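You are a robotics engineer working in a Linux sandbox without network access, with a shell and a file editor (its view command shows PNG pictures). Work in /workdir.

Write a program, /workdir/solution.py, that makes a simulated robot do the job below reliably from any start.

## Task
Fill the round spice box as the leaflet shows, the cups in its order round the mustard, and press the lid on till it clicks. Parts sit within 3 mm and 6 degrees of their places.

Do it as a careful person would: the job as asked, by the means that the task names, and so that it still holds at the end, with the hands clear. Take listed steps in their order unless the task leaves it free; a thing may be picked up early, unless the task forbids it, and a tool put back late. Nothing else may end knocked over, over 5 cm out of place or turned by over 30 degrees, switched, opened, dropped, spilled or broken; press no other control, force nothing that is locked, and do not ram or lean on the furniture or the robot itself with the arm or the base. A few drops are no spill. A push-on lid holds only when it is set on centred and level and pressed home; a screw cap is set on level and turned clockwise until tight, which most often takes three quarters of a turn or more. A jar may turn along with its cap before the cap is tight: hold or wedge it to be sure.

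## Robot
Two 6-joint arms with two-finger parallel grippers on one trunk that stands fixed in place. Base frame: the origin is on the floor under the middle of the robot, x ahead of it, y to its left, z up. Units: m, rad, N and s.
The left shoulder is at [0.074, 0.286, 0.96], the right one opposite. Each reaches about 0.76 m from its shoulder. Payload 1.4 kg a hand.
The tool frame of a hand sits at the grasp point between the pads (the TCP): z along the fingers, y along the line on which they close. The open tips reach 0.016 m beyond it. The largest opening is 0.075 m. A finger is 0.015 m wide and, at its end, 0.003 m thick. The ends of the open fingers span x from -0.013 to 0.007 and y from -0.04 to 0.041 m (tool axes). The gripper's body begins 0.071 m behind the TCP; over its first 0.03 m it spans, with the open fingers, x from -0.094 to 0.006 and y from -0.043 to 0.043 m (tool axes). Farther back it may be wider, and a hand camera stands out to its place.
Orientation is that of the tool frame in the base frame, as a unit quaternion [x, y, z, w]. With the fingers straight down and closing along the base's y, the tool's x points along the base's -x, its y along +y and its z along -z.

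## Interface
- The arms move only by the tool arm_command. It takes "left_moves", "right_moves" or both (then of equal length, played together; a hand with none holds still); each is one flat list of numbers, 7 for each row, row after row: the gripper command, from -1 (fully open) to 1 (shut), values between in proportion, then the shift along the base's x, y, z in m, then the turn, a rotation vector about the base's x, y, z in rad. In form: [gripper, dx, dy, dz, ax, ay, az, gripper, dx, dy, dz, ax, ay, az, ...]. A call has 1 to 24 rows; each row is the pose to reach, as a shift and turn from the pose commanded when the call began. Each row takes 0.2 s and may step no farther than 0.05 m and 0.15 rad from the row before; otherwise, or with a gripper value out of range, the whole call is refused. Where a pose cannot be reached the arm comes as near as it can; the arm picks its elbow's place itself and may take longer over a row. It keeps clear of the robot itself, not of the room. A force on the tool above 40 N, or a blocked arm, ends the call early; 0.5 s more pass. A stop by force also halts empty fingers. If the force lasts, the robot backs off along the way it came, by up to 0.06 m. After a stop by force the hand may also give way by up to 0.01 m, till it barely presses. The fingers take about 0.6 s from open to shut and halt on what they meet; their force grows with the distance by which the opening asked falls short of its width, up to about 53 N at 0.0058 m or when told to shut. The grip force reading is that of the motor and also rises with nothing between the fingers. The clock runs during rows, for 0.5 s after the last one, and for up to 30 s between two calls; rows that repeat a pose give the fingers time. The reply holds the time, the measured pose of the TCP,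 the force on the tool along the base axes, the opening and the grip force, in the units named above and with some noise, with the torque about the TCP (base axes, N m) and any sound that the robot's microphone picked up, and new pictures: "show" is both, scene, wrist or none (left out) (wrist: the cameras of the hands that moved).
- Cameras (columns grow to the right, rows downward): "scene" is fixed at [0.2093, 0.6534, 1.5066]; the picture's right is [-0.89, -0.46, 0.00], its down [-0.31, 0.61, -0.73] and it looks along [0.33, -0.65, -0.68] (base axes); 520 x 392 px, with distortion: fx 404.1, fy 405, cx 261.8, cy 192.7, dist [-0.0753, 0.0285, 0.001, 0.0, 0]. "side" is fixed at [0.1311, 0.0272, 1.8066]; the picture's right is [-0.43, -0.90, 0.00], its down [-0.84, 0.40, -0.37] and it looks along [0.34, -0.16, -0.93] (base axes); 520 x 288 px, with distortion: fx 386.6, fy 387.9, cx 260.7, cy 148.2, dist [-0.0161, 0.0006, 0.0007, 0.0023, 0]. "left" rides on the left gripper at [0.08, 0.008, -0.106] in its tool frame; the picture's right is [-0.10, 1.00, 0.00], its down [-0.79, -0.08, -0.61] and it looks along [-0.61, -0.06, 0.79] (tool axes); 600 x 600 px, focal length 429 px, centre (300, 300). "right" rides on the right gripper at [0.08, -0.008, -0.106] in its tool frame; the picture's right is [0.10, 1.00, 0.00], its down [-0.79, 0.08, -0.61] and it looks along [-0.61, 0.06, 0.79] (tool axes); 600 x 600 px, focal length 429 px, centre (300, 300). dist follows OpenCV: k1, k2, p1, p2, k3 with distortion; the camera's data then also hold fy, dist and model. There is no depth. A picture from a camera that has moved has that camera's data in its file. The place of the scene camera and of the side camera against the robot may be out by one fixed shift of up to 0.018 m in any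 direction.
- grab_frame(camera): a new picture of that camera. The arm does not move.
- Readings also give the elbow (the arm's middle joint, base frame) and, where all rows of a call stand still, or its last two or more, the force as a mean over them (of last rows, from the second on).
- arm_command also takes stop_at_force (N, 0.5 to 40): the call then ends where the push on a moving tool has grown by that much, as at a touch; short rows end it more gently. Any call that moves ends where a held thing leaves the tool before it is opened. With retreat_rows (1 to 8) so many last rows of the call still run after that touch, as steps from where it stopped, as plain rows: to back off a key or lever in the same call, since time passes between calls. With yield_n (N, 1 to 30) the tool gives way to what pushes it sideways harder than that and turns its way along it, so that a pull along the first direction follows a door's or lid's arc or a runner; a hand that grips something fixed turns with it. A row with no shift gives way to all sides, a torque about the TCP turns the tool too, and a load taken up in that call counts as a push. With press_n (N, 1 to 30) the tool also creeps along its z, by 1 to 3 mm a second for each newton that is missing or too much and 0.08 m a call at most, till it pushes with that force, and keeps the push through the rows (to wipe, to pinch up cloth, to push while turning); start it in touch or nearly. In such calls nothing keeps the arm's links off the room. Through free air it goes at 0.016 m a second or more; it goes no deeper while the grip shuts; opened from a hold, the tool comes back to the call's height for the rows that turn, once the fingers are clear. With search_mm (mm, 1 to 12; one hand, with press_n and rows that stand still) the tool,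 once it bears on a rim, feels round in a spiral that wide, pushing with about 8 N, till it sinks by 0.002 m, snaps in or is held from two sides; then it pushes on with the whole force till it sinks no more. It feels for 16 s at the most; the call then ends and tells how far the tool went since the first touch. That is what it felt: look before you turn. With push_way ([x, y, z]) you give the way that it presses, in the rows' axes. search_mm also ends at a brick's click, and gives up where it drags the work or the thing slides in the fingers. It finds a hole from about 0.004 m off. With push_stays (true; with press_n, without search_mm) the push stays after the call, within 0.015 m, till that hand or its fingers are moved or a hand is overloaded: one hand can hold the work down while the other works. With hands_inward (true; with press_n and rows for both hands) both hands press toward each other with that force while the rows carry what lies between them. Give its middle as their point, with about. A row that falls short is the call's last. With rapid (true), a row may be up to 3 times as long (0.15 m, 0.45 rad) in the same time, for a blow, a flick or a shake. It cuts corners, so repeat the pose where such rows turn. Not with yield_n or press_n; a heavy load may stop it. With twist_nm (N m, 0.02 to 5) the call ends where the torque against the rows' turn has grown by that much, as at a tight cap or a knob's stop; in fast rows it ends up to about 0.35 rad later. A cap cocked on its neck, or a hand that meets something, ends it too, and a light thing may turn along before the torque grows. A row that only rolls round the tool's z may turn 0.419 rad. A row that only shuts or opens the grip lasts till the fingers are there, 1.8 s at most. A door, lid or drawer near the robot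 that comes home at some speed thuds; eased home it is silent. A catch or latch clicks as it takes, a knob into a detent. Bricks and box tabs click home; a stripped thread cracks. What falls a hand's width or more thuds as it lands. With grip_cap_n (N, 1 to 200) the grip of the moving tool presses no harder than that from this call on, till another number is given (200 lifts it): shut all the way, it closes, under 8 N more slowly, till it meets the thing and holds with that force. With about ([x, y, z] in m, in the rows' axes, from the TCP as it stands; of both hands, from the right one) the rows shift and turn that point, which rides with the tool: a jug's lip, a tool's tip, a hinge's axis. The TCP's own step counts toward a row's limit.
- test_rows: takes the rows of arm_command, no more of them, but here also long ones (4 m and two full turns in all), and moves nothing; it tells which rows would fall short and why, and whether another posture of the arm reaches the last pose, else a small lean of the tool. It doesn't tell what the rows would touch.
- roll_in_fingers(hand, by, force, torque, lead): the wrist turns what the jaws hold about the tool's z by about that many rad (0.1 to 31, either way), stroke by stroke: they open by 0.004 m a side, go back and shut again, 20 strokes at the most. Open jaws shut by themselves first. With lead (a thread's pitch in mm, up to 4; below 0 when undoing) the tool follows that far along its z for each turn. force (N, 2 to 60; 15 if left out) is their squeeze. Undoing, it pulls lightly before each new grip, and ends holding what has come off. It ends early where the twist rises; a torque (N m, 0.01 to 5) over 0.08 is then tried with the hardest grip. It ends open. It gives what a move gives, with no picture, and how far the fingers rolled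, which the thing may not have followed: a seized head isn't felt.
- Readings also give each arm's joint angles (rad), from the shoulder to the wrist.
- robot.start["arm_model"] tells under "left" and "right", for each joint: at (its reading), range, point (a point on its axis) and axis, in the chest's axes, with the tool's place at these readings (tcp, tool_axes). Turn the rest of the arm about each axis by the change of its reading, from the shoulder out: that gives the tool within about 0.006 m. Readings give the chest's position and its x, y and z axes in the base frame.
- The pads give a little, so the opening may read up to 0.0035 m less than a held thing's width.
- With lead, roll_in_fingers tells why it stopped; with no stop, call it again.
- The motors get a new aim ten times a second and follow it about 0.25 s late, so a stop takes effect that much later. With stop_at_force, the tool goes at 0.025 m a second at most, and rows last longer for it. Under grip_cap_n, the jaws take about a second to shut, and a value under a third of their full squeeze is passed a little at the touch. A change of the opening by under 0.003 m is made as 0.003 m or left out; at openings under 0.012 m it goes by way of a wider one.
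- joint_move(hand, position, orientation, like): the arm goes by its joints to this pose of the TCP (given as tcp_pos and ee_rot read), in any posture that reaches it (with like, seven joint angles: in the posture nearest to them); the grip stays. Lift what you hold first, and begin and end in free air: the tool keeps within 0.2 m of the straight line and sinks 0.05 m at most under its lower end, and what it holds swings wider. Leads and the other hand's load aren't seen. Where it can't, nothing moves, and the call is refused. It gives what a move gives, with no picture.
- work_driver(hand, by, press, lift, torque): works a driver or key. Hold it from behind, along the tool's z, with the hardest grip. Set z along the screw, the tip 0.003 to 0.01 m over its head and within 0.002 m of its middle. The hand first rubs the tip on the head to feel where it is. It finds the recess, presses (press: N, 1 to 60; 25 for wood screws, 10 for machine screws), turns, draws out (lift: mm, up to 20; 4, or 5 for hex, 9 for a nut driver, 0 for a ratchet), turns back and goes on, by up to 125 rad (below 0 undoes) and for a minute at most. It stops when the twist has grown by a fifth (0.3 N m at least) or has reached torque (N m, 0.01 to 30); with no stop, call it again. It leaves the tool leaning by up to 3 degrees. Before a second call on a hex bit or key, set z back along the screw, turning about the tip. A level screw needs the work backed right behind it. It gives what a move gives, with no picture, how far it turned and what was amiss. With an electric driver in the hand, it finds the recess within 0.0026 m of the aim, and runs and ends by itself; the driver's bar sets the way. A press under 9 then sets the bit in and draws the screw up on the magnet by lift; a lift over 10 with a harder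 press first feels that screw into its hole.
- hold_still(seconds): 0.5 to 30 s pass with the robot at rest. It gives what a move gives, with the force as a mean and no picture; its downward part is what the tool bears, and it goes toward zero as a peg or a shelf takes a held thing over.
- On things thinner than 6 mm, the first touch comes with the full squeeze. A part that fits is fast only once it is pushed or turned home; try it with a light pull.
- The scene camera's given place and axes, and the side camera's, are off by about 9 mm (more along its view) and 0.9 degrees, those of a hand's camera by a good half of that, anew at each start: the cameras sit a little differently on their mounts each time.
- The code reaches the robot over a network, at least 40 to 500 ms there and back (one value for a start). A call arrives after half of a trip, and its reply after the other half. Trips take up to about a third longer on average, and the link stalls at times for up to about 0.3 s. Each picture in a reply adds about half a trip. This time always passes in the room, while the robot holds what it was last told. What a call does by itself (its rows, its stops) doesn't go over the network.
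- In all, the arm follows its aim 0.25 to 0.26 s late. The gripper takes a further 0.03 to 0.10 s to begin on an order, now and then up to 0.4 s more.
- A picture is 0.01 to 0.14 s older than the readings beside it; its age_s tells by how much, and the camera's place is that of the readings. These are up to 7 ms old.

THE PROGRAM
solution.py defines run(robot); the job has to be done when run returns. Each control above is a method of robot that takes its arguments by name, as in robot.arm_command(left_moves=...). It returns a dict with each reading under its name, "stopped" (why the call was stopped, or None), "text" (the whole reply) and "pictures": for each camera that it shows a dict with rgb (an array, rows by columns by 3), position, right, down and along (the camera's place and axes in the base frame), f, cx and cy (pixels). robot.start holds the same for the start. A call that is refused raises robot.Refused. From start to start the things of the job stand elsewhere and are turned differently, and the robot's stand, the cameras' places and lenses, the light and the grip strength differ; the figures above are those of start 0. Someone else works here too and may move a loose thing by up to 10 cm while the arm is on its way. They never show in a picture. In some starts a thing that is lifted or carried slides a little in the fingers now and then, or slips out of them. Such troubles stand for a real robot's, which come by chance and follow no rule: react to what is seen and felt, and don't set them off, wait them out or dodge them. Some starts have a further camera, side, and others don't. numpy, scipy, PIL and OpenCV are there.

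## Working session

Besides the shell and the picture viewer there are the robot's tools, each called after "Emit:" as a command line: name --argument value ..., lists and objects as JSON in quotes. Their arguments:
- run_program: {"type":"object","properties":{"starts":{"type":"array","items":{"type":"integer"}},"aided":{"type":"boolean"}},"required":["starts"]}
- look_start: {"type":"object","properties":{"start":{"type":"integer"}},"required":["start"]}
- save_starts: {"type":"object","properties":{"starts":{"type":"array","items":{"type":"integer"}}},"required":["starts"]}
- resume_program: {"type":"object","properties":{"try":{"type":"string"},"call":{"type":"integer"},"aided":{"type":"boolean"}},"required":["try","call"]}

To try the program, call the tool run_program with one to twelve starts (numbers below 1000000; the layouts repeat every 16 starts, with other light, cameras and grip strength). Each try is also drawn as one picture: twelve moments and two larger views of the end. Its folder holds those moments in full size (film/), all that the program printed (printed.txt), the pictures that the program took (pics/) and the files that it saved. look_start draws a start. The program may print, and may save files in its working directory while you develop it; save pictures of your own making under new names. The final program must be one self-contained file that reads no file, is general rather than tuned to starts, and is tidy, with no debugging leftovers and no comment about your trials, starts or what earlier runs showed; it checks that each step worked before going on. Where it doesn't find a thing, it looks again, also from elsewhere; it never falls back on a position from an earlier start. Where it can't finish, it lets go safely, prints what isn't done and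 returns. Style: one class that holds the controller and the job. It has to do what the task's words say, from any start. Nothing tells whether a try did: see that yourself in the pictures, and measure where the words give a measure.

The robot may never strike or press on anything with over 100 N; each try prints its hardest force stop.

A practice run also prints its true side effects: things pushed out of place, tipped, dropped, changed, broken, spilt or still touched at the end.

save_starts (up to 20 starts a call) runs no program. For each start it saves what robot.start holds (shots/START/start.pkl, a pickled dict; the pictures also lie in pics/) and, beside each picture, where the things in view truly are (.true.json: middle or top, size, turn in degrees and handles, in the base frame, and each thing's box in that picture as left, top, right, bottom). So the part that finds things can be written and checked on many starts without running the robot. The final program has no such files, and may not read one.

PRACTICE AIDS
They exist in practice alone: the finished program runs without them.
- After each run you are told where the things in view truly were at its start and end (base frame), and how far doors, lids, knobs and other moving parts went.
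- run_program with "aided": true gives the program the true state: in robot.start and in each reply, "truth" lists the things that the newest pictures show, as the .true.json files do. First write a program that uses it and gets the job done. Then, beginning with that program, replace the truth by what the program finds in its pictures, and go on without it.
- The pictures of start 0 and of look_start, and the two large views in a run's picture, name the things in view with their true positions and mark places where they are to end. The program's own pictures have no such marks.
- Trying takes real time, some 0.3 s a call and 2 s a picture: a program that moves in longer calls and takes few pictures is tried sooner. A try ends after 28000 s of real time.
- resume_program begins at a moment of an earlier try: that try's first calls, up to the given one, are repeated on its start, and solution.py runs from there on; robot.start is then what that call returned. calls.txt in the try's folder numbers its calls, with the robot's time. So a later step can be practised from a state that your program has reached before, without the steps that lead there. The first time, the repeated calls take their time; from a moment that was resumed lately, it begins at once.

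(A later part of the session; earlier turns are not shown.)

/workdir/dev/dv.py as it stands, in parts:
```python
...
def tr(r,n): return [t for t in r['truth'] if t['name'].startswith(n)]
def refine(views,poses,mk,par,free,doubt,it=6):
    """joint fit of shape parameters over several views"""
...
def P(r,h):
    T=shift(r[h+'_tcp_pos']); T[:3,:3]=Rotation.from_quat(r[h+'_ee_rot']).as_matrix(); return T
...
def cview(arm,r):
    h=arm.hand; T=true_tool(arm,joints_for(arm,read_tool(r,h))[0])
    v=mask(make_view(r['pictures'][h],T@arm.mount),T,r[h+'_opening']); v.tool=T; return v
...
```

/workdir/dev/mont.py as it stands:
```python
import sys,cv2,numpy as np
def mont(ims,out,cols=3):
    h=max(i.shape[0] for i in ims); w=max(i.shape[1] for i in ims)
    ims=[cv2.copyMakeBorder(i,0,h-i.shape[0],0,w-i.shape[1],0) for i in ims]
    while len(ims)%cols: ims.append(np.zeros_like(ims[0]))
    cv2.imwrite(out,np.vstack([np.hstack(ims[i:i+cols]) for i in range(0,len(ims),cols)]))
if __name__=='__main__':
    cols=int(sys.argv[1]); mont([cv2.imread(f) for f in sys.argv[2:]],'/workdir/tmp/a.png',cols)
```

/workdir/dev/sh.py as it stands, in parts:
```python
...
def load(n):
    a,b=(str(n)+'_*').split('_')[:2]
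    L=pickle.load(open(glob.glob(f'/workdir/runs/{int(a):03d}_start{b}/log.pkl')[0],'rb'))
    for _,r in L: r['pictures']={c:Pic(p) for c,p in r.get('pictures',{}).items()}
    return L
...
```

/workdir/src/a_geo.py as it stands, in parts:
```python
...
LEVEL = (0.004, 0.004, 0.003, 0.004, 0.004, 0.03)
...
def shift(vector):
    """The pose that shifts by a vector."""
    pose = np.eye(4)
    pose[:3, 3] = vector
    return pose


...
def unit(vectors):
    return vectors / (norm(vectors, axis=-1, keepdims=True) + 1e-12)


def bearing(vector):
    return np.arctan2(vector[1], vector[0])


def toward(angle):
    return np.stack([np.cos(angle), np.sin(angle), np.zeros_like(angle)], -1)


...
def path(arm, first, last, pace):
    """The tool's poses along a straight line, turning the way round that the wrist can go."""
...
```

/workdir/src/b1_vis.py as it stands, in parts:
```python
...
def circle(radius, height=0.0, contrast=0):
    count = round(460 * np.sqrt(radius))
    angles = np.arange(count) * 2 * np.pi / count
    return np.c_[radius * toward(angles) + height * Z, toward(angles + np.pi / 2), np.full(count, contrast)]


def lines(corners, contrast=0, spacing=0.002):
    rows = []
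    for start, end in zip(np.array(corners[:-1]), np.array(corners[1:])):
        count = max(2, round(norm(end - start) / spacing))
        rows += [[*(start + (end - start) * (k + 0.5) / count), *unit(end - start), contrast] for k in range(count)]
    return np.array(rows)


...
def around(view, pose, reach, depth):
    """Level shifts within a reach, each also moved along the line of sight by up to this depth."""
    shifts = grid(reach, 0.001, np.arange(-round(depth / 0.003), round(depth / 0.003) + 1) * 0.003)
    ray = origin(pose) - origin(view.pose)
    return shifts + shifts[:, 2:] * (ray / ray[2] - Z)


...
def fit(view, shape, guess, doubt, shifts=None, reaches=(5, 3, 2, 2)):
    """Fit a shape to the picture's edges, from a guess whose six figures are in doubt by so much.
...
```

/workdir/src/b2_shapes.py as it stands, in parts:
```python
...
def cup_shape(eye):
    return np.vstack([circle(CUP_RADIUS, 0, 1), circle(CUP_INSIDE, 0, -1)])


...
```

```bash
cd /workdir && cat src/c_job.py
```

```text
class SpiceBoxJob:
    """Steers both arms through the job. The left one brings plate and lid, the right one all else."""

    def __init__(self, robot):
        self.robot, self.reading = robot, robot.start
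        self.left, self.right = read_arm(robot.start, "left"), read_arm(robot.start, "right")
        self.table = WORKTOP
        self.poses = {}  # where each thing was last seen
        self.packed = {}  # the parts in the box, each in the axes of what carries it
        self.tries = dict.fromkeys(PLACES, 0)

    # Moving

    def joints(self, arm):
        return joints_for(arm, read_tool(self.reading, arm.hand))[0]

    def motors(self, arm):
        return np.array(self.reading[arm.hand + "_joint angles"])[JOINTS]

    def tool(self, arm):
        return true_tool(arm, self.joints(arm))

    def opening(self, arm):
        return self.reading[arm.hand + "_opening"]

    def send(self, arm, changes, **options):
        """Play these rows; tells whether they ran to their end."""
        rows = [[1 - 2 * arm.opening / WIDE_OPEN, *change] for change in changes]
        self.reading = self.robot.arm_command(**{arm.hand + "_moves": np.ravel(rows).tolist()}, **options)
        return not self.reading["stopped"] and "out of reach" not in self.reading["text"]

    def move(self, arm, goal, pace=0.035):
        """Go straight to a pose, leading each joint by as much as friction holds it back."""
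        now, motors, goal = self.joints(arm), self.motors(arm), pulled_in(arm, goal)
        aim = readings_for(arm, goal)
        lag = np.clip(arm.lag + 4 * (aim - now), -JOINT_LAG, JOINT_LAG)
        poses = [tool_at(arm, readings_for(arm, pose) + lag) for pose in path(arm, self.tool(arm), goal, pace)]
        poses = [tool_at(arm, now + arm.lag)] + poses + poses[-1:]
        arrived = all(self.send(arm, [difference(pose, poses[first]) for pose in poses[first + 1:first + 23]])
                      for first in range(0, len(poses) - 1, 22))
        arm.lag = np.clip(aim + lag - now - self.motors(arm) + motors, -JOINT_LAG, JOINT_LAG)
        return arrived

    def set_fingers(self, arm, opening, force=20):
        arm.opening = opening
        self.send(arm, np.zeros((4, 6)), grip_cap_n=force)

    def obstacles(self, but=None):
        return np.vstack([posts_at(KINDS[name], pose) for name, pose in self.poses.items() if name != but]
                         + [(0, 0, self.table, 2)])

    def lifted(self, arm, pose):
        """The pose, raised till the hand and its load are above all that stands on the table."""
        top = max(self.obstacles(arm.load and arm.load.name)[:, 2].max(), self.table + BOX_HEIGHT)
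        if arm.load:
            lowest = bulk(KINDS[arm.load.name], pose @ arm.load.held)[:, 2].min() - 0.011
        else:
            lowest = apply(pose, hand_points(arm.opening))[:, 2].min() - 0.028
        return shift(max(top - lowest, 0) * Z) @ pose

    def rise(self, arm):
        above = self.lifted(arm, self.tool(arm))
        return above[2, 3] < self.tool(arm)[2, 3] + 0.004 or self.move(arm, above, 0.012)

    def travel(self, arm, goal):
        """Go up, and across to the goal or to a safe height over it."""
        return self.rise(arm) and self.move(arm, self.lifted(arm, goal), 0.025 if arm.load else 0.035)

    def park(self, arm):
        self.travel(arm, placed(hand_down(0, 0), arm.points[0] * (1, 1, 0) + (0.3, 0, self.table + 0.2)))

    # Looking

    def view(self, arm):
        """A new picture from this hand's camera, with its own fingers marked as hiding the scene."""
        picture = self.robot.grab_frame(camera=arm.hand)["pictures"][arm.hand]
        view = make_view(picture, self.tool(arm) @ arm.mount)
        view.joints, view.steel = self.joints(arm), arm.steel
        view.clear[round(view.centre[1] + 0.33 * view.focal):] = 0
        for side in (1, -1):
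            corners = finger_corners(self.opening(arm), side, np.r_[FINGER_OUTLINE, FINGER_ROOT])
            view = without(view, apply(self.tool(arm), corners), convex=False)
        return view

    def look_at(self, arm, point, heading, tilt, lean, distance):
        """Look at a point from these angles (in degrees), tilting further where reach is short."""
        heading = bearing(point - arm.points[0]) + heading * DEG
        for tilt in range(tilt, max(tilt, 25) + 1):
            pose = hand_down(heading, tilt * DEG, lean * DEG)
            pose = placed(pose, point - apply(pose @ arm.mount, distance * SIGHT))
            if leeway(arm, pose) > 0.005:
                break
        self.rise(arm)
        arm.opening = WIDE_OPEN
        self.travel(arm, pose)
        return self.view(arm)

    def lookouts(self, arm, name):
        """Where and how to look for a thing: at its last place from three sides, then all over the table."""
        for angles in (NEAR, (40, 0, 0, 0.3), (-40, 0, 0, 0.3)):
            if name in self.poses:
                yield origin(self.poses[name]), angles
        inward = -np.sign(arm.points[0, 1])
        for reach, swing in product((0.42, 0.52, 0.33), (0, 25, 50, -25)):
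            point = arm.points[0] * (1, 1, 0) + reach * toward(inward * swing * DEG) + (self.table + 0.02) * Z
            yield point, (0, 0, 0, 0.34)

    def place_of(self, name):
        return self.poses[carrier(name)] @ PLACES[name]

    def notice(self, view, name):
        """Note where the view shows things of this one's kind; gives the names of those seen."""
        kind = KINDS[name]
        names = [other for other in KINDS if KINDS[other] is kind]
        heights = [self.table + TRAY_FLOOR - kind.bottom]
        if any(self.tries.get(other) for other in names) and kind is not CUP:
            heights.append(self.place_of(name)[2, 3])
        seen = {}
        for pose in spot(view, kind, heights, [self.poses[other] for other in names if other in self.poses]):
            free = [other for other in names if other not in seen and (kind is not CUP or other == spice_in(view, pose))]
            if free:
                seen[min(free, key=lambda other: norm(origin(self.poses[other] - pose))
                         if other in self.poses else 0.03)] = pose
        for other, pose in seen.items():
            before = bearing(self.poses[other][:3, 0] if other in self.poses else -X)
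            self.poses[other] = facing_like(kind, pose, before)
        return list(seen)

    def find(self, arm, name):
        """Look for a thing till it is seen from near by; gives that view."""
        for point, angles in self.lookouts(arm, name):
            view = self.look_at(arm, point, *angles)
            if name not in self.notice(view, name):
                continue
            if angles == NEAR and norm(origin(self.poses[name]) - point) < 0.03:
                return view
            view = self.look_at(arm, origin(self.poses[name]), angles[0], *NEAR[1:])
            if name in self.notice(view, name):
                return view
        raise RuntimeError(f"the {name} cannot be found")

    def calibrate(self, arm):
        """Measure an arm's errors by looking at the cups from many sides; gives the height of their rims."""
        arm.mount, rims = placed(arm.mount, CAMERAS[arm.hand]), self.table + TRAY_FLOOR + CUP_HEIGHT
        for point, angles in self.lookouts(arm, "mustard"):
            cups = spot(self.look_at(arm, point, *angles), CUP, [rims])
            if len(cups) < 4:
                continue
            middle = np.mean([origin(cup) for cup in cups], 0)
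            views = [self.look_at(arm, middle, *angles) for angles in SURVEY]
            cups = [(view, cup) for view in views for cup in spot(view, CUP, [middle[2]])]
            if len(cups) < 2 * len(views):
                continue
            solve_mount(arm, views)
            arm.steel = np.median([rim_colour(view, cup) for view, cup in cups], 0)
            height, error = solve_calibration(
                arm, [(spice_in(view, cup), view.joints, origin(inv(view.pose) @ cup)) for view, cup in cups])
            if error < 0.0015:
                return height
        raise RuntimeError(f"the {arm.hand} arm cannot be calibrated on the cups")

    def carrier_shape(self, name):
        """The outline of what a part is set on."""
        if name == "lid":
            plate = self.packed["plate"]
            return lambda eye: np.r_[box_wall(eye), moved(plate_shape(apply(inv(plate), eye)), plate)]
        if name in SLOTS:
            return plate_shape
        return lambda eye: box_shape(eye, [self.packed[cup] for cup in CUPS if cup in self.packed])

    def track(self, view, name, shape, doubt=LEVEL):
        """Refine the pose of a thing that is about where it was; tells whether it is there."""
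        found = fit(view, shape, self.poses[name], doubt, around(view, self.poses[name], 0.008, doubt[2]))
        there = found.support > 0.8 * KINDS[name].support and found.seen > 0.15
        if there:
            self.poses[name] = found.pose
        return there

    # Handling

    def holds(self, arm):
        """Whether the load is still in the fingers; forgets it if not."""
        if arm.load and self.opening(arm) < KINDS[arm.load.name].width - 0.005:
            arm.load = None
        return arm.load is not None

    def steer(self, arm, goal, heights, measure, tolerance):
        """Come down on a goal, lining up at each of these heights over it; measure() gives the goal anew."""
        stage = misses = 0
        for _ in range(6 * len(heights)):
            self.move(arm, shift(heights[stage] * Z) @ goal, 0.01)
            goal = measure()
            if goal is None:
                return False
            error = difference(shift(heights[stage] * Z) @ goal, self.tool(arm))
            if norm(error[:2]) < tolerance[min(stage, 1)] + 0.0002 * misses and abs(error[2]) < 0.002 + 0.0002 * misses:
                stage, misses = stage + 1, 0
            elif misses == 3:
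                stage, misses = 0, 0
            else:
                misses += 1
            if stage == len(heights):
                return True
        return False

    def pick(self, arm, name):
        """Take a part where it was last seen; tells whether the hand has it."""
        kind = KINDS[name]
        plan = plan_transfer(arm, kind, self.poses[name], self.place_of(name), self.obstacles(name))

        def measure():
            there = self.track(self.view(arm), name, kind.shape)
            return self.poses[name] @ plan.take if there else None

        arm.opening = plan.opening
        self.travel(arm, self.poses[name] @ plan.take)
        if not self.steer(arm, self.poses[name] @ plan.take, (0.04, 0.019, 0), measure, (0.004, 0.0012)):
            return False
        self.set_fingers(arm, 0, kind.force)
        if abs(self.opening(arm) - kind.width) > 0.004:
            self.set_fingers(arm, plan.opening)
            return False
        self.packed.pop(name, None)
        arm.load = SimpleNamespace(name=name, held=plan.held, source=self.tool(arm) @ plan.held)
        return True

    def place(self, arm):
        """Bring the load to its place under the right hand's camera; tells whether it got there."""
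        load, kind = arm.load, KINDS[arm.load.name]
        name, shape = load.name, self.carrier_shape(load.name)
        doubt = LEVEL
        if arm is self.left:
            if not self.track(self.look_at(self.right, origin(self.poses["box"]), *WATCH), "box", shape, doubt):
                return False
            doubt = SLIDING

        def measure():
            if not self.holds(arm):
                return None
            view, tool = self.view(self.right), self.tool(arm)
            if arm is self.left:
                view = without(view, apply(tool, hand_points(self.opening(arm))))
            self.poses[name] = tool @ load.held
            if not self.track(view, name, kind.shape):
                return None
            load.held = inv(tool) @ self.poses[name]
            if not self.track(without(view, bulk(kind, self.poses[name])), carrier(name), shape, doubt):
                return None
            return self.place_of(name) @ inv(load.held)

        goal = self.place_of(name) @ inv(load.held)
        self.travel(arm, goal)
        return self.holds(arm) and self.steer(arm, goal, kind.heights, measure, (0.0008, 0.0008))

    def let_go(self, arm):
        self.set_fingers(arm, KINDS[arm.load.name].openings[-1])
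        arm.load = None
        self.rise(arm)

    def put_back(self, arm):
        """Set down what the hand still holds where it was taken from."""
        if self.holds(arm):
            self.poses[arm.load.name] = arm.load.source
            goal = arm.load.source @ inv(arm.load.held)
            self.travel(arm, goal)
            self.move(arm, goal, 0.01)
            self.let_go(arm)

    def press_lid(self):
        """Press the held lid home; tells whether it clicked."""
        self.send(self.left, np.zeros((6, 6)), press_n=30, push_way=[0, 0, -1], search_mm=4)
        return "click" in self.reading["text"]

    # The job

    def draw_box_near(self):
        """Hook the box by its rim and draw it to where both arms reach all of it, about level with the nearest cup."""
        arm = self.right
        line = max(arm.points[0, 0] + 0.35, min(self.poses[cup][0, 3] for cup in CUPS) - 0.03)
        for _ in range(4):
            middle = origin(self.poses["box"])
            if middle[0] < line + 0.012:
                return
            hook = shift(middle + (-0.04, 0, -0.014)) @ hand_down(bearing(middle - arm.points[0]), 20 * DEG) @ shift(-PAD)
            self.travel(arm, hook)
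            if self.track(self.view(arm), "box", box_shape):
                self.set_fingers(arm, 0.01)
                self.move(arm, hook, 0.012)
                self.move(arm, shift((line - middle[0] - 0.026) * X) @ hook, 0.008)
                self.move(arm, shift((line - middle[0] - 0.012) * X) @ hook, 0.008)
                self.poses["box"] = shift((line - middle[0]) * X) @ self.poses["box"]
            self.find(arm, "box")
        raise RuntimeError("the box cannot be brought within reach")

    def in_place(self, name):
        """Whether a part was last seen well within the 3 mm and 6 degrees that are allowed."""
        if name not in self.packed:
            return False
        place = PLACES[name]
        error = difference(facing_like(KINDS[name], self.packed[name], bearing(place[:3, 0])), place)
        share = min(0.55 + 0.12 * self.tries[name], 0.95)
        return norm(error[:3]) < 0.003 * share and norm(error[3:]) < 6 * DEG * share

    def inspect(self, names, view):
        """Note which of these parts the view shows in the box, and where."""
        seen, base = self.notice(view, names[0]), carrier(names[0])
        if KINDS[names[-1]] is not KINDS[names[0]]:
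            seen += self.notice(view, names[-1])
        for name in seen:
            pose, place = self.poses[name], self.place_of(name)
            if name not in ("plate", "lid") and norm(origin(pose - place)) < 0.01 and pose[2, 2] > np.cos(8 * DEG):
                ray = origin(pose - view.pose)
                self.poses[name] = placed(place @ turn(Z * bearing((inv(place) @ pose)[:3, 0])),
                                          origin(pose) + ray * (place - pose)[2, 3] / ray[2])
                self.track(view, name, KINDS[name].shape, SLIDING)
        turns = [wrapped(bearing(origin(inv(self.poses[base]) @ self.poses[cup])) - bearing(origin(PLACES[cup])))
                 for cup in RING if cup in seen and norm(origin(self.poses[cup] - self.place_of(cup))) < 0.01]
        self.poses[base] = self.poses[base] @ turn(Z * np.median(turns or 0))
        for name in names:
            self.packed.pop(name, None)
            if name in seen and norm(origin(self.poses[name] - self.poses[base])) < BOX_INSIDE:
                self.packed[name] = inv(self.poses[base]) @ self.poses[name]

    def pack(self, arm, names):
        """Bring these parts to their places in turn, and go back to any that is not there."""
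        while astray := [name for name in names if not self.in_place(name)]:
            name = astray[0]
            if self.tries[name] == 6:
                raise RuntimeError(f"the {name} will not go into its place")
            if arm is self.left:
                self.park(self.right)
            self.find(arm, name)
            self.tries[name] += 1
            if self.pick(arm, name) and self.place(arm):
                if name == "lid":
                    self.press_lid()
                self.let_go(arm)
            self.put_back(arm)
            if arm is self.left:
                self.park(arm)
                view = self.view(self.right)
                self.track(view, "box", box_wall, SLIDING)
            else:
                view = self.find(arm, carrier(name))
            self.inspect(names, view)

    def fill(self):
        self.park(self.left)
        self.table = self.calibrate(self.right) - CUP_HEIGHT - TRAY_FLOOR
        for name in CUPS + ("box",):
            if name not in self.poses:
                self.find(self.right, name)
        self.draw_box_near()
        away = bearing(origin(self.poses["box"]) - self.right.points[0])
        self.poses["box"] = facing_like(BOX, self.poses["box"], away + 188 * DEG)
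        self.pack(self.right, CUPS)
        self.park(self.right)
        self.calibrate(self.left)
        box = self.poses["box"]
        self.find(self.left, "box")
        self.left.stand, self.poses["box"] = shift(origin(box - self.poses["box"])), box
        self.find(self.left, "lid")
        self.pack(self.left, ("plate",))
        self.pack(self.right, tuple(SLOTS))
        self.pack(self.left, ("lid",))

    def run(self):
        try:
            self.fill()
        except (RuntimeError, self.robot.Refused) as trouble:
            print(f"Stopped: {trouble}. Not done:", ", ".join(name for name in PLACES if not self.in_place(name)))
        for arm in (self.left, self.right):
            self.put_back(arm)
            self.park(arm)


def run(robot):
    SpiceBoxJob(robot).run()
```

```bash
cd /workdir && cat dev/dbg.py dev/rec.py dev/replay.py dev/show.py dev/ed.py dev/sh.py dev/e8.py; ls runs; cat runs/014*/dbg.txt | cut -c1-220 | head -60
```

```text
# ---- development only ----
OUT = open('dbg.txt', 'w') if 'REPLAY' not in globals() else sys.stdout
FITS = []
_fit = fit
def fit(view, shape, guess, doubt, shifts=None, **k):
    f = _fit(view, shape, guess, doubt, shifts, **k); FITS.append(f); return f
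def mm(v, k=1000): return '[' + ' '.join('%.1f' % (a * k) for a in v) + ']'
def d6(e): return mm(e[:3]) + mm(e[3:], 1 / DEG)
TN = {'box': ('round', .024), 'plate': ('inner', -.002), 'lid': ('spice box lid', -.029), 'spoon': ('little', 0), **{n: (n, .018) for n in CUPS}}
class Dbg(SpiceBoxJob):
    def say(s, *a): print(len(s.robot.log) - 1, *a, file=OUT, flush=True)
    def true(s, n):
        T = s.robot.log[-1][1].get('truth', [])
        key, dz = TN.get(n, ('cinnamon', 0))
        c = [(np.array(t['centre']) + dz * Z, t) for t in T if t['name'].startswith(key)]
        return min(c, key=lambda c: norm(c[0] - origin(s.poses[n]))) if c and n in s.poses else (None, None)
    def rel(s, n):
        (a, t), (b, _) = s.true(n), s.true(carrier(n))
        if a is None or b is None: return ''
        return 'est-true %s yaw %.1f tilt %s' % (mm(origin(s.poses[n] - s.poses[carrier(n)]) - (a - b)), wrapped(bearing(s.poses[n][:3, 0]) - t['yaw'] * DEG, np.pi / 6) / DEG * (KINDS[n].period > 1), t['tilt'])
    def send(s, arm, changes, **o):
        ok = super().send(arm, changes, **o); r = s.reading
        extra = [l for l in r['text'].split('\n') if not l.startswith(('time', 'left_', 'right_', 'chest', 'left joints', 'right joints'))]
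        if not ok or extra: s.say('!!', r['stopped'], extra, 'F', r[arm.hand + '_contact_force'], 'op', s.opening(arm))
        return ok
    def set_fingers(s, arm, opening, *a):
        super().set_fingers(arm, opening, *a); s.say('fingers', opening, s.opening(arm), s.reading[arm.hand + '_gripper_force'])
    def calibrate(s, arm):
        z = super().calibrate(arm); s.say('cal', arm.hand, '%.4f' % z, mm(arm.offsets, 1 / DEG), mm(arm.gains), mm(origin(arm.mount))); return z
    def notice(s, view, name, *a, **k):
        n = len(FITS); seen = super().notice(view, name, *a, **k)
        s.say('notice', name, len(seen), name in seen, ' '.join('%.2f' % a for a in sorted((f.support for f in FITS[n:] if f.seen > .75), reverse=True)[:7]) if name not in CUPS else ''); return seen
    def track(s, view, name, shape, *a, **k):
        before = s.poses[name]; ok = super().track(view, name, shape, *a, **k); f = FITS[-1]
        s.line = getattr(s, 'line', '') + ' %s %.2f/%.2f %s' % (name[:5], f.support, f.seen, d6(difference(f.pose, before)))
        s.robot.log[-1][1].setdefault('marks', []).append(trace(view, shape, f.pose)[1][lookup(view.clear, trace(view, shape, f.pose)[1]) > 0])
        if not ok: s.say('LOST', s.line); s.line = ''
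        return ok
    def steer(s, arm, goal, heights, measure, *a, **k):
        def m():
            s.line = ''; g = measure()
            if g is not None: s.say('  at', d6(difference(s.tool(arm), g)), s.line, s.rel(arm.load.name) if arm.load else '', 'Fz %.0f' % s.reading[arm.hand + '_contact_force'][2])
            return g
        ok = super().steer(arm, goal, heights, m, *a, **k)
        if not ok: s.say('STEER FAILED')
        return ok
    def pick(s, arm, name):
        s.say('PICK', name, 'try', s.tries[name], mm(origin(s.poses[name])), 't', s.reading['time']); return super().pick(arm, name)
    def inspect(s, names, *a, **k):
        r = super().inspect(names, *a, **k)
        for n in names:
            if n in s.packed: s.say('  packed', n, s.in_place(n), d6(difference(facing_like(KINDS[n], s.packed[n], bearing(PLACES[n][:3, 0])), PLACES[n])), s.rel(n))
        return r
    def pack(s, arm, names):
        s.say('PACK', names)
        s.robot.log[-1][1]['state'] = pickle.dumps({k: v for k, v in vars(s).items() if k not in ('robot', 'reading')})
        return super().pack(arm, names)
def run(robot):
    R = Recorder(robot); t0 = time.time(); j = Dbg(R)
    try:
        if 'STATE' in globals():
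            vars(j).update(pickle.loads(STATE)); j.fill = lambda: RESUME(j)
        j.run()
    finally:
        j.say('END real %.0f s, sim %.0f s' % (time.time() - t0, j.reading['time']), {k: v for k, v in j.tries.items() if v != 1})
        if 'REPLAY' not in globals(): R.save()


import pickle, time, traceback
class Recorder:
    def __init__(s, robot):
        for h in ('left','right'):
            if h not in robot.start['pictures']: robot.start['pictures'][h]=robot.grab_frame(camera=h)['pictures'][h]
        s._r=robot; s.start=robot.start; s.Refused=robot.Refused; s.log=[]; s.tag=''; s.T={}; s.extra=None; s._rec('start',{},robot.start)
    def _rec(s,name,kw,r):
        d=dict(r); d['call']=(name,kw); d['extra']=s.extra
        d['pictures']={c:{**p,'rgb':cv2.imencode('.png',np.asarray(p['rgb']),[cv2.IMWRITE_PNG_COMPRESSION,1])[1].tobytes()} for c,p in r.get('pictures',{}).items()}
        tag=s.tag or '/'.join(f.name for f in traceback.extract_stack()[-9:-3] if f.name not in('run','main','<module>','f'))
        s.log.append((tag,d))
        st=[t for t in r.get('truth',[]) if t['name']=='cinnamon stick']
        for t in r.get('truth',[]): s.T[t['name']]=t
        if len(st)==2: s.T['s0'],s.T['s1']=st
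    def c(s,n): return np.array([t for k,t in s.T.items() if k.startswith(n)][0]['centre'])
    def __getattr__(s,name):
        def f(**kw):
            r=getattr(s._r,name)(**kw); s._rec(name,kw,r); return r
        return f
    def save(s): pickle.dump(s.log,open('log.pkl','wb'))
"""python3 dev/replay.py RUN : run the current sources against the recorded replies"""
import sys; sys.path.insert(0,'/workdir/dev')
from sh import *
REPLAY=True
for f in sorted(glob.glob('/workdir/src/*.py'))+['/workdir/dev/rec.py','/workdir/dev/dbg.py']: exec(compile(open(f).read(),f,'exec'))
class Fake:
    class Refused(Exception): pass
    def __init__(s,L): s.L=L; s.i=0; s.start=L[0][1]
    def __getattr__(s,name):
        def f(**kw):
            s.i+=1
            if s.i>=len(s.L) or s.L[s.i][1]['call'][0]!=name: print('replay ends at',s.i); sys.stdout.flush(); import os; os._exit(0)
            return s.L[s.i][1]
        return f
if __name__=='__main__': run(Fake(load(sys.argv[1])))
"""python3 dev/show.py RUN COLS ZOOM idx... : pictures with fitted outlines -> tmp/a.png"""
import sys; sys.path.insert(0,'/workdir/dev')
from sh import *
L=load(sys.argv[1]); k=float(sys.argv[3]); ims=[]
for i in sys.argv[4:]:
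    r=L[int(i.rstrip('n'))][1]
    for c,p in r['pictures'].items():
        im=cv2.resize((255*(p['rgb'][:440,:,::-1]/255)**.8).astype(np.uint8),None,fx=k,fy=k,interpolation=cv2.INTER_CUBIC)
        for m in ([] if i.endswith('n') else r.get('marks',[])):
            for u in m: cv2.circle(im,tuple(int(a) for a in ((u+0.5)*k-0.5)*16),12,(0,0,255),-1,cv2.LINE_AA,4)
        cv2.putText(im,i,(5,im.shape[0]-10),0,0.6,(0,255,255),1); ims.append(im)
mont(ims,'/workdir/tmp/a.png',int(sys.argv[2]))
import glob
def sub(a,b,n=1):
    hits=[f for f in glob.glob('/workdir/src/*.py')+['/workdir/dev/dbg.py'] if a in open(f).read()]
    assert len(hits)==1 or (hits and n==0),(a,hits)
    for f in hits:
        s=open(f).read(); assert n==0 or s.count(a)==n,(a,s.count(a)); open(f,'w').write(s.replace(a,b))
def between(a,b,new):
    hits=[f for f in glob.glob('/workdir/src/*.py') if a in open(f).read()]
    assert len(hits)==1,(a,hits)
    s=open(hits[0]).read(); i=s.index(a); j=s.index(b,i+1) if b else len(s); open(hits[0],'w').write(s[:i]+new+s[j:])
import sys,pickle,glob,cv2,numpy as np
sys.path.insert(0,'/workdir/dev')
from mont import mont
class Pic(dict):
    def __getitem__(s,k):
        v=dict.__getitem__(s,k)
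        return cv2.imdecode(np.frombuffer(v,np.uint8),1) if isinstance(v,bytes) else v
def load(n):
    a,b=(str(n)+'_*').split('_')[:2]
    L=pickle.load(open(glob.glob(f'/workdir/runs/{int(a):03d}_start{b}/log.pkl')[0],'rb'))
    for _,r in L: r['pictures']={c:Pic(p) for c,p in r.get('pictures',{}).items()}
    return L
if __name__=='__main__':
    L=load(sys.argv[1]); ims=[]
    for i in sys.argv[3:]:
        for c,p in L[int(i)][1]['pictures'].items():
            im=p['rgb'][:440,:,::-1].copy(); cv2.putText(im,f'{i} {L[int(i)][0]}',(5,im.shape[0]-10),0,0.6,(0,255,255),1); ims.append(im)
    mont(ims,'/workdir/tmp/a.png',int(sys.argv[2]))
def run(robot):
    R=Recorder(robot); j=Dbg(R); arm=j.right; np.set_printoptions(precision=1,suppress=True,linewidth=200)
    j.park(j.left)
    T=placed(hand_down(0.7,0.2),np.array([0.41,0.0,0.85]))
    j.move(T and arm,T) if 0 else j.move(arm,T)
    for k,d in enumerate(((0,0,0),(0,0.01,0),(0.002,0,0.001))):
        j.move(arm,shift(d)@T,0.01); P=[j.reading]
        for i in range(12):
            if k==1: j.send(arm,np.zeros((1,6)))
            else: j.reading=R.hold_still(seconds=0.5)
            P.append(j.reading)
        print('t',np.array([p['time'] for p in P]),file=OUT)
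        print((np.array([p['right_tcp_pos'] for p in P])-origin(T)-d).T*1000,file=OUT)
        print((np.array([p['right_joint angles'] for p in P])[:,JOINTS]-readings_for(arm,shift(d)@T)).T.round(3)*1000,file=OUT)
    OUT.flush()
002_start13
003_start0
004_start8
005_start2
006_start2
007_start2
008_start2
009_start100
010_start101
010_start102
010_start103
010_start105
010_start107
010_start109
010_start110
011_start2
012_start2
013_start2
014_start2
015_start2
016_start2
21 cal right 0.7803 [-0.0 -0.6 0.8 -1.4 0.1 -1.9] [-7.0 6.6 5.4 4.0 3.4 1.2] [76.0 -11.9 -103.4]
23 notice mustard 6 True 
25 notice mustard 3 True 
27 notice urad dal 6 False 
29 notice urad dal 3 False 
31 notice urad dal 0 False 
33 notice urad dal 2 False 
35 notice urad dal 4 True 
37 notice urad dal 1 True 
39 notice box 0 False 0.25 0.25 0.24 0.23 0.23 0.22
41 notice box 1 True 0.80 0.45 0.34 0.25 0.23 0.20
43 notice box 1 True 0.79 0.79 0.31 0.23 0.22 0.20
46 fingers 0.01 0.0103 0.1
54 notice box 1 True 0.61 0.59 0.34
54 PACK ('mustard', 'urad dal', 'chilli', 'turmeric', 'chana dal', 'fennel', 'cumin')
56 notice mustard 3 True 
56 PICK mustard try 1 [497.9 -282.3 781.0] t 100.3
59   at [0.1 0.1 38.2][0.1 0.4 -0.0]  musta 1.00/1.00 [-0.6 -0.3 -1.0][-0.0 -0.0 -0.0]  Fz 0
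61   at [-0.5 -0.3 15.5][0.1 0.4 0.4]  musta 0.99/1.00 [-0.4 -0.3 0.1][-0.1 -0.0 -0.0]  Fz 1
63   at [-0.8 -0.0 15.4][0.2 0.5 0.1]  musta 0.99/1.00 [0.1 -0.1 0.2][-0.1 -0.0 -0.0]  Fz 1
65   at [-1.3 -0.1 16.3][0.2 0.4 0.2]  musta 0.99/1.00 [-0.1 0.9 0.3][-0.0 -0.0 -0.0]  Fz -1
67   at [0.1 -0.5 20.8][-0.2 -0.1 -0.1]  musta 1.00/1.00 [0.3 0.7 0.1][-0.0 -0.0 -0.0]  Fz -1
69   at [-0.2 -0.4 2.3][-0.0 -0.1 0.1]  musta 0.99/1.00 [-0.7 0.2 -0.8][-0.0 -0.0 -0.0]  Fz 0
71   at [-1.0 -0.4 -1.9][-0.0 0.3 0.1]  musta 0.99/1.00 [0.0 0.3 0.0][-0.0 -0.0 -0.0]  Fz 0
72 fingers 0 0.047 16.0
76   at [-2.9 -1.1 51.7][-0.3 0.1 0.1]  musta 0.81/0.77 [0.1 -0.5 3.6][-0.0 -0.1 0.0] box 0.74/0.58 [2.6 -0.3 0.4][0.1 -0.3 -0.1] est-true [0.0 -1.0 0.7] yaw 0.0 tilt 2 Fz -2
78   at [0.2 0.9 50.3][-0.3 -0.0 0.5]  musta 0.78/0.77 [-0.0 -0.0 0.0][-0.0 -0.0 0.0] box 0.86/0.57 [0.3 -0.0 0.1][0.2 -0.2 -0.2] est-true [0.2 -1.0 0.3] yaw 0.0 tilt 1 Fz -0
80   at [0.9 -0.4 48.3][-0.2 0.1 0.2]  musta 0.80/0.77 [-0.0 -0.0 0.0][-0.0 -0.0 -0.0] box 0.82/0.58 [-1.1 0.7 -0.3][0.2 -0.2 -0.1] est-true [-0.1 -0.3 0.3] yaw 0.0 tilt 1 Fz -1
82   at [1.8 -0.2 38.7][0.5 0.5 -0.1]  musta 0.82/0.77 [0.0 0.0 -0.0][-0.0 -0.0 -0.0] box 0.70/0.58 [-1.2 -0.7 -0.0][-0.3 -0.4 -0.2] est-true [1.8 -1.1 -0.3] yaw 0.0 tilt 1 Fz -1
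84   at [-0.2 -1.2 39.9][-0.3 -0.1 -0.1]  musta 0.80/0.77 [-0.0 -0.0 0.0][-0.0 -0.0 -0.0] box 0.87/0.58 [0.0 1.8 0.1][0.4 0.1 0.1] est-true [-0.1 -0.1 -0.1] yaw 0.0 tilt 1 Fz -0
86   at [3.1 2.4 40.3][0.5 -0.1 0.4]  musta 0.82/0.77 [0.0 0.0 -0.0][-0.0 -0.0 -0.0] box 0.73/0.59 [-1.2 -0.8 -0.4][-0.3 -0.3 -0.3] est-true [1.1 -0.5 0.3] yaw 0.0 tilt 1 Fz -1
88   at [-2.0 0.7 37.7][-0.3 -0.2 -0.2]  musta 0.81/0.77 [0.0 0.0 -0.0][-0.0 -0.0 -0.0] box 0.87/0.58 [1.6 -0.1 -0.1][0.3 0.2 0.2] est-true [0.0 -0.2 0.7] yaw 0.0 tilt 1 Fz -0
90   at [-1.4 2.6 50.7][0.2 -0.3 -0.2]  musta 0.86/0.77 [-0.0 -0.0 0.0][-0.0 -0.0 -0.0] box 0.88/0.54 [1.0 -1.3 -0.1][0.1 0.1 0.1] est-true [-0.4 -1.3 0.7] yaw 0.0 tilt 0 Fz -1
92   at [-0.4 0.3 50.0][0.2 -0.1 0.4]  musta 0.82/0.77 [-0.0 -0.0 0.0][-0.0 -0.0 -0.0] box 0.88/0.56 [-0.9 1.4 0.5][-0.0 -0.0 -0.0] est-true [0.7 -0.5 1.0] yaw 0.0 tilt 0 Fz -0
94   at [-0.5 -0.8 35.5][-0.2 0.3 -0.0]  musta 0.81/0.77 [0.0 0.0 -0.0][-0.0 -0.0 -0.0] box 0.87/0.58 [0.2 -0.7 -0.8][-0.0 -0.0 -0.0] est-true [0.6 -0.7 0.5] yaw 0.0 tilt 1 Fz -1
96   at [0.2 -0.7 38.4][-0.2 -0.0 -0.3]  musta 0.81/0.77 [0.0 -0.0 0.0][-0.0 -0.0 -0.0] box 0.87/0.58 [0.6 -0.7 0.1][0.0 0.0 0.0] est-true [0.2 -0.6 0.4] yaw 0.0 tilt 0 Fz -0
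98   at [-0.4 -0.6 27.6][-0.1 0.1 0.3]  musta 0.82/0.77 [-0.0 0.0 -0.0][-0.0 -0.0 -0.0] box 0.87/0.58 [-1.5 1.1 0.9][0.1 -0.1 -0.0] est-true [-0.3 -0.4 0.6] yaw 0.0 tilt 1 Fz -0
100   at [-3.0 0.1 10.3][-0.1 0.7 0.2]  musta 0.90/0.77 [0.0 -0.0 -0.0][-0.0 0.0 0.0] box 0.55/0.57 [1.6 -0.8 -3.0][0.0 -0.2 -0.2] est-true [-0.9 0.3 2.3] yaw 0.0 tilt 1 Fz -0
102   at [2.3 2.2 10.7][0.2 -0.3 0.1]  musta 0.83/0.77 [-0.0 0.0 0.0][0.0 0.0 0.0] box 0.85/0.52 [-2.2 0.1 1.3][-0.1 0.1 0.0] est-true [0.3 -0.6 0.7] yaw 0.0 tilt 0 Fz -1
104   at [0.5 -0.5 8.8][-0.2 -0.1 -0.2]  musta 0.92/0.77 [0.0 0.0 -0.0][-0.0 0.0 0.0] box 0.85/0.53 [-0.1 0.1 0.3][-0.1 0.2 0.1] est-true [0.5 -0.4 0.8] yaw 0.0 tilt 0 Fz -1
106   at [1.2 1.1 1.8][0.4 -0.4 -0.1]  musta 0.84/0.77 [-0.0 -0.0 0.0][0.0 0.0 0.0] box 0.83/0.46 [1.3 -0.9 0.5][0.2 -0.0 0.0] est-true [0.2 0.3 0.8] yaw 0.0 tilt 0 Fz 0
108   at [0.4 0.2 0.5][-0.0 0.0 -0.0]  musta 0.83/0.77 [-0.0 -0.0 0.1][0.0 0.0 0.0] box 0.87/0.39 [-0.1 0.4 -0.1][-0.1 0.0 0.0] est-true [0.4 0.4 0.5] yaw 0.0 tilt 0 Fz 0
109 fingers 0.0515 0.052 0.0
112 notice box 1 True 0.63 0.62 0.32
112 notice mustard 1 True 
112   packed mustard True [-0.1 0.3 0.0][0.0 0.0 0.3] est-true [0.2 -0.0 0.0] yaw 0.0 tilt 0
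114 notice urad dal 1 True 
114 PICK urad dal try 1 [584.9 -182.5 782.4] t 167.6
117   at [1.0 0.4 42.6][0.2 0.2 -0.2]  urad  0.82/1.00 [-2.1 -0.9 -3.4][-0.0 0.0 0.0]  Fz -0
119   at [-0.7 -0.2 38.7][-0.0 -0.2 0.2]  urad  0.82/1.00 [1.6 0.8 2.8][-0.0 -0.1 -0.0]  Fz -0
121   at [1.6 0.2 24.0][0.1 -0.6 0.1]  urad  0.81/1.00 [-0.6 -0.6 -1.0][-0.0 -0.1 -0.0]  Fz 0
123   at [-1.0 -0.3 15.4][-0.1 0.6 0.0]  urad  0.80/1.00 [0.0 0.4 0.2][-0.0 -0.0 -0.0]  Fz 0
125   at [-0.4 -0.1 14.3][-0.0 0.2 0.1]  urad  0.77/1.00 [0.4 0.2 1.1][-0.0 -0.1 -0.1]  Fz -1
127   at [-0.7 -0.2 18.3][-0.1 0.6 0.2]  urad  0.79/1.00 [-0.3 0.4 -0.9][-0.0 -0.0 -0.0]  Fz -1
129   at [1.1 0.6 2.6][0.2 -0.2 -0.1]  urad  0.79/1.00 [-0.7 0.0 -0.2][-0.0 -0.0 -0.0]  Fz 0
131   at [-2.5 -1.2 -3.7][-0.2 0.4 0.1]  urad  0.81/1.00 [-0.2 0.5 -0.3][0.0 -0.0 -0.0]  Fz -0
133   at [0.5 -0.4 0.2][-0.1 0.0 -0.0]  urad  0.80/1.00 [0.2 0.5 -0.1][0.0 -0.0 0.0]  Fz -0
134 fingers 0 0.046 15.4
138   at [-4.4 -0.1 57.1][-0.3 -0.2 0.3]  urad  0.62/0.70 [-5.1 -0.5 4.0][0.0 -0.1 -0.0] box 0.79/0.63 [-0.2 -1.5 -2.3][0.1 -0.4 -0.2] est-true [-4.8 0.7 5.2] yaw 0.0 tilt 1 Fz 1
140   at [-2.8 -0.4 45.6][-0.7 0.6 -0.1]  urad  0.63/0.69 [-0.2 -0.0 0.2][0.0 -0.1 -0.0] box 0.78/0.60 [0.8 -1.2 0.6][0.1 -0.2 -0.1] est-true [-4.1 0.5 5.6] yaw 0.0 tilt 1 Fz -0
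```

View /workdir/tmp/a.png

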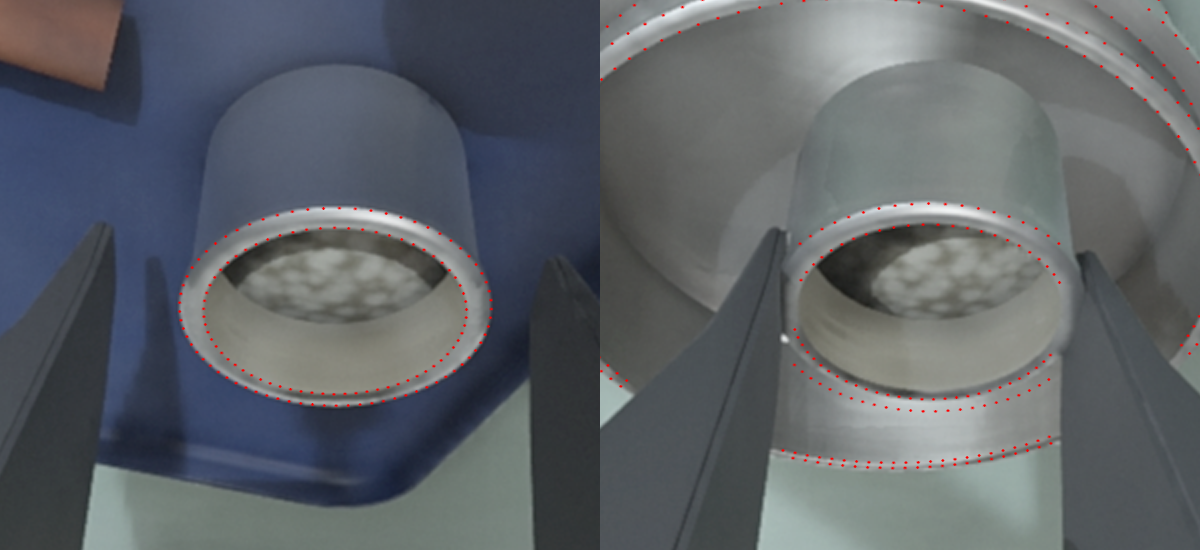

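```bash
cd /workdir && cat dev/dv.py | head -60
```

```text
import sys; sys.path.insert(0,'/workdir/dev')
from sh import *
for f in sorted(glob.glob('/workdir/src/*.py')): exec(compile(open(f).read(),f,'exec'))
np.set_printoptions(precision=2,suppress=True,linewidth=170)
def draw(view,items,k=1,gamma=0.7):
    im=cv2.resize((255*(view.rgb[:,:,::-1]/255)**gamma).astype(np.uint8),None,fx=k,fy=k,interpolation=cv2.INTER_CUBIC)
    for shape,pose in items:
        _,px,_,_=trace(view,shape,pose)
        for u,s in zip(px,lookup(view.clear,px)):
            if s: cv2.circle(im,tuple(int(a) for a in ((u+0.5)*k-0.5)*16),16,(0,0,255),-1,cv2.LINE_AA,4)
    return im
def onz(view,u,z):
    d=view.pose[:3,:3]@np.r_[(np.array(u)-view.centre)/view.focal,1]; c=origin(view.pose); return c+d*(z-c[2])/d[2]
def raw(r,h): return make_view(r['pictures'][h],read_camera(r['pictures'][h]))
def tr(r,n): return [t for t in r['truth'] if t['name'].startswith(n)]
def refine(views,poses,mk,par,free,doubt,it=6):
    """joint fit of shape parameters over several views"""
    par=np.array(par,float); poses=list(poses)
    for i in range(it):
        reach=4 if i<2 else 2; D=[]
        for v,p in zip(views,poses):
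            _,px,n,c=trace(v,mk(par),p); g,w=nearest_edges(v,px,n,c,reach); D.append((px+n*g[:,None],n,w,apply(inv(p),origin(v.pose))))
        def f(x):
            q=par.copy(); q[free]+=x[:len(free)]; out=[x[:len(free)]*100]
            for j,(v,p,(u,n,w,eye)) in enumerate(zip(views,poses,D)):
                d=x[len(free)+6*j:][:6]; P=apply(nudged(p,d),mk(q)(eye)[:,:3]); out+=[w*((project(v,P)-u)*n).sum(1),d/np.array(doubt)]
            return np.concatenate(out)
        s=least_squares(f,np.zeros(len(free)+6*len(views)),loss='cauchy',f_scale=0.7,x_scale=1e-3); par[free]+=s.x[:len(free)]
        poses=[nudged(p,s.x[len(free)+6*j:][:6]) for j,p in enumerate(poses)]
    return par,poses
def P(r,h):
    T=shift(r[h+'_tcp_pos']); T[:3,:3]=Rotation.from_quat(r[h+'_ee_rot']).as_matrix(); return T
def mask(v,T,op):
    for side in (1,-1): v=without(v,apply(T,finger_corners(op,side,np.r_[FINGER_OUTLINE,FINGER_ROOT])),False)
    v.clear[440:]=0
    return v
SURV=['9_100']+['10_%d'%s for s in (101,102,103,105,107,109,110)]
def finger_mount(rs,h,mount):
    V=[make_view(r['pictures'][h],mount) for r in rs]; fs=fingers_shape(0.075)
    sh=grid(0.02,0.001,np.arange(-0.018,0.0181,0.003))@mount[:3,:3].T
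    g=shift(sh[sum(match(v,fs,np.eye(4),sh) for v in V[:3]).argmax()])
    F=np.array([origin(fit(v,fs,g,[.003]*3+[.0001]*3).pose) for v in V])
    return shift(-np.median(F,0))@mount,F
def cview(arm,r):
    h=arm.hand; T=true_tool(arm,joints_for(arm,read_tool(r,h))[0])
    v=mask(make_view(r['pictures'][h],T@arm.mount),T,r[h+'_opening']); v.tool=T; return v
def calib(L,h,idx):
    arm=read_arm(L[0][1],h); rs=[L[i][1] for i in idx]; arm.mount=finger_mount(rs,h,placed(arm.mount,np.array([.08,.008 if h=='left' else -.008,-.106])))[0]; S=[]; TR=[]
    for r in rs:
        v=cview(arm,r)
        for g in spot_cups(v,0.78):
            f=fit(v,cup_shape,g,[.01,.01,.01,.05,.05,.001])
            if f.support>0.5 and f.seen>0.8:
                n=spice_in(v,f.pose); S.append((n,joints_for(arm,read_tool(r,h))[0],origin(inv(v.pose)@f.pose))); TR.append(np.array(tr(r,n)[0]['centre'])+0.018*Z)
    z,e=solve_calibration(arm,S)
    Pts=np.array([apply(true_tool(arm,q)@arm.mount,p) for _,q,p in S])
    f=least_squares(lambda f:(apply(shift(f[:3])@turn(Z*f[3]),Pts)-TR).ravel(),np.zeros(4),loss='soft_l1',f_scale=5e-4).x
    arm.stand=shift(f[:3])@turn(Z*f[3]); print(len(S),'res %.2f'%(e*1000),arm.offsets/DEG,arm.gains*1000)
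    return arm
def arms(): return pickle.load(open('/workdir/tmp/arms.pkl','rb'))
```

```bash
cd /workdir && cat > tmp/t1.py <<'E'
import sys; sys.path.insert(0,'dev')
from dv import *
L=load(14); S=pickle.loads(L[54][1]['state']); arm=S['right']
def mk(p):
    def shape(eye):
        b=bearing(eye); a=np.arccos(min(p[0]/norm(eye[:2]),1))
        sides=[lines([p[0]*toward(b+s*a)-0.006*Z,p[1]*toward(b+s*a)-0.034*Z]) for s in (1,-1)]
        c=circle(p[2],p[3]); c=c[np.sum(unit(c[:,:2])*unit(eye[:2]),1)>0.4]
        return np.vstack([cup_shape(eye),c,*sides])
    return shape
V=[];P=[]
for i,n in [(59,'must'),(61,'must'),(69,'must'),(71,'must'),(117,'urad'),(121,'urad'),(129,'urad'),(133,'urad')]:
    r=L[i][1]; v=cview(arm,r); g=shift(np.array(tr(r,n)[0]['centre'])+.018*Z)
    f=fit(v,cup_shape,g,LEVEL,around(v,g,0.015,0.006)); V.append(v);P.append(f.pose); print(i,f.support)
for j in range(2):
    par,Q=refine(V[4*j:4*j+4],P[4*j:4*j+4],mk,[.023,.023,.023,-.0345],[0,1,2,3],[1e-4]*6); print(par*1000)
E
python3 tmp/t1.py
```

```text
Traceback (most recent call last):
  File "/workdir/tmp/t1.py", line 13, in <module>
    r=L[i][1]; v=cview(arm,r); g=shift(np.array(tr(r,n)[0]['centre'])+.018*Z)
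                 ~~~~~^^^^^^^
  File "/workdir/dev/dv.py", line 45, in cview
    h=arm.hand; T=true_tool(arm,joints_for(arm,read_tool(r,h))[0])
                                               ~~~~~~~~~^^^^^
  File "/workdir/src/a_geo.py", line 125, in read_tool
    return placed(turn(Rotation.from_quat(reading[hand + "_ee_rot"]).as_rotvec()), reading[hand + "_tcp_pos"])
                                          ~~~~~~~^^^^^^^^^^^^^^^^^^
KeyError: 'right_ee_rot'
```

```bash
cd /workdir && python3 - <<'E'
s=open('dev/sh.py').read()
s=s.replace("    return L\n","    for (_,a),(_,b) in zip(L,L[1:]):\n        for k in a:\n            if k.startswith(('left_','right_')): b.setdefault(k,a[k])\n    return L\n")
open('dev/sh.py','w').write(s)
E
python3 tmp/t1.py
```

```text
59 0.987941881024362
61 0.9731041543245319
69 0.9789741010208508
71 0.986445381285684
117 0.8229241110539829
121 0.8018922245473408
129 0.7718691706890364
133 0.787417414195539Traceback (most recent call last):
  File "/workdir/tmp/t1.py", line 16, in <module>
    par,Q=refine(V[4*j:4*j+4],P[4*j:4*j+4],mk,[.023,.023,.023,-.0345],[0,1,2,3],[1e-4]*6); print(par*1000)
          ~~~~~~^^^^^^^^^^^^^^^^^^^^^^^^^^^^^^^^^^^^^^^^^^^^^^^^^^^^^^^^^^^^^^^^^^^^^^^^^
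  File "/workdir/dev/dv.py", line 28, in refine
    s=least_squares(f,np.zeros(len(free)+6*len(views)),loss='cauchy',f_scale=0.7,x_scale=1e-3); par[free]+=s.x[:len(free)]
    return func(*args, **kwargs)
    result = trf(vector_fun.fun, vector_fun.jac, x0, f0, J0, lb, ub, ftol, xtol,
                 gtol, max_nfev, x_scale, loss_function, tr_solver,
                 tr_options.copy(), verbose, callback=callback_wrapped)
    return trf_no_bounds(
        fun, jac, x0, f0, J0, ftol, xtol, gtol, max_nfev, x_scale,
        loss_function, tr_solver, tr_options, verbose, callback=callback)
    f_new = fun(x_new)
    self._update_fun()
    ~~~~~~~~~~~~~~~~^^
    self.f = self.fun_wrapped(xp_copy(self.x))
             ~~~~~~~~~~~~~~~~^^^^^^^^^^^^^^^^^
    return np.atleast_1d(self.fun(x))
                         ~~~~~~~~^^^
    return self.f(x, *self.args, **self.kwargs)
           ~~~~~~^^^^^^^^^^^^^^^^^^^^^^^^^^^^^^
  File "/workdir/dev/dv.py", line 26, in f
    d=x[len(free)+6*j:][:6]; P=apply(nudged(p,d),mk(q)(eye)[:,:3]); out+=[w*((project(v,P)-u)*n).sum(1),d/np.array(doubt)]
                                                                              ~~~~~~~~~~~~^~
ValueError: operands could not be broadcast together with shapes (190,2) (191,2) 
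```

```bash
cd /workdir && sed -i 's/c=circle(p\[2\],p\[3\]);/c=circle(.023,p[3]); c[:,:2]*=p[2]\/.023;/; s/; print(i,f.support)//' tmp/t1.py && python3 tmp/t1.py
```

```text
[ 23.02  22.81  22.85 -33.07]
[ 22.85  22.78  22.72 -33.01]
```

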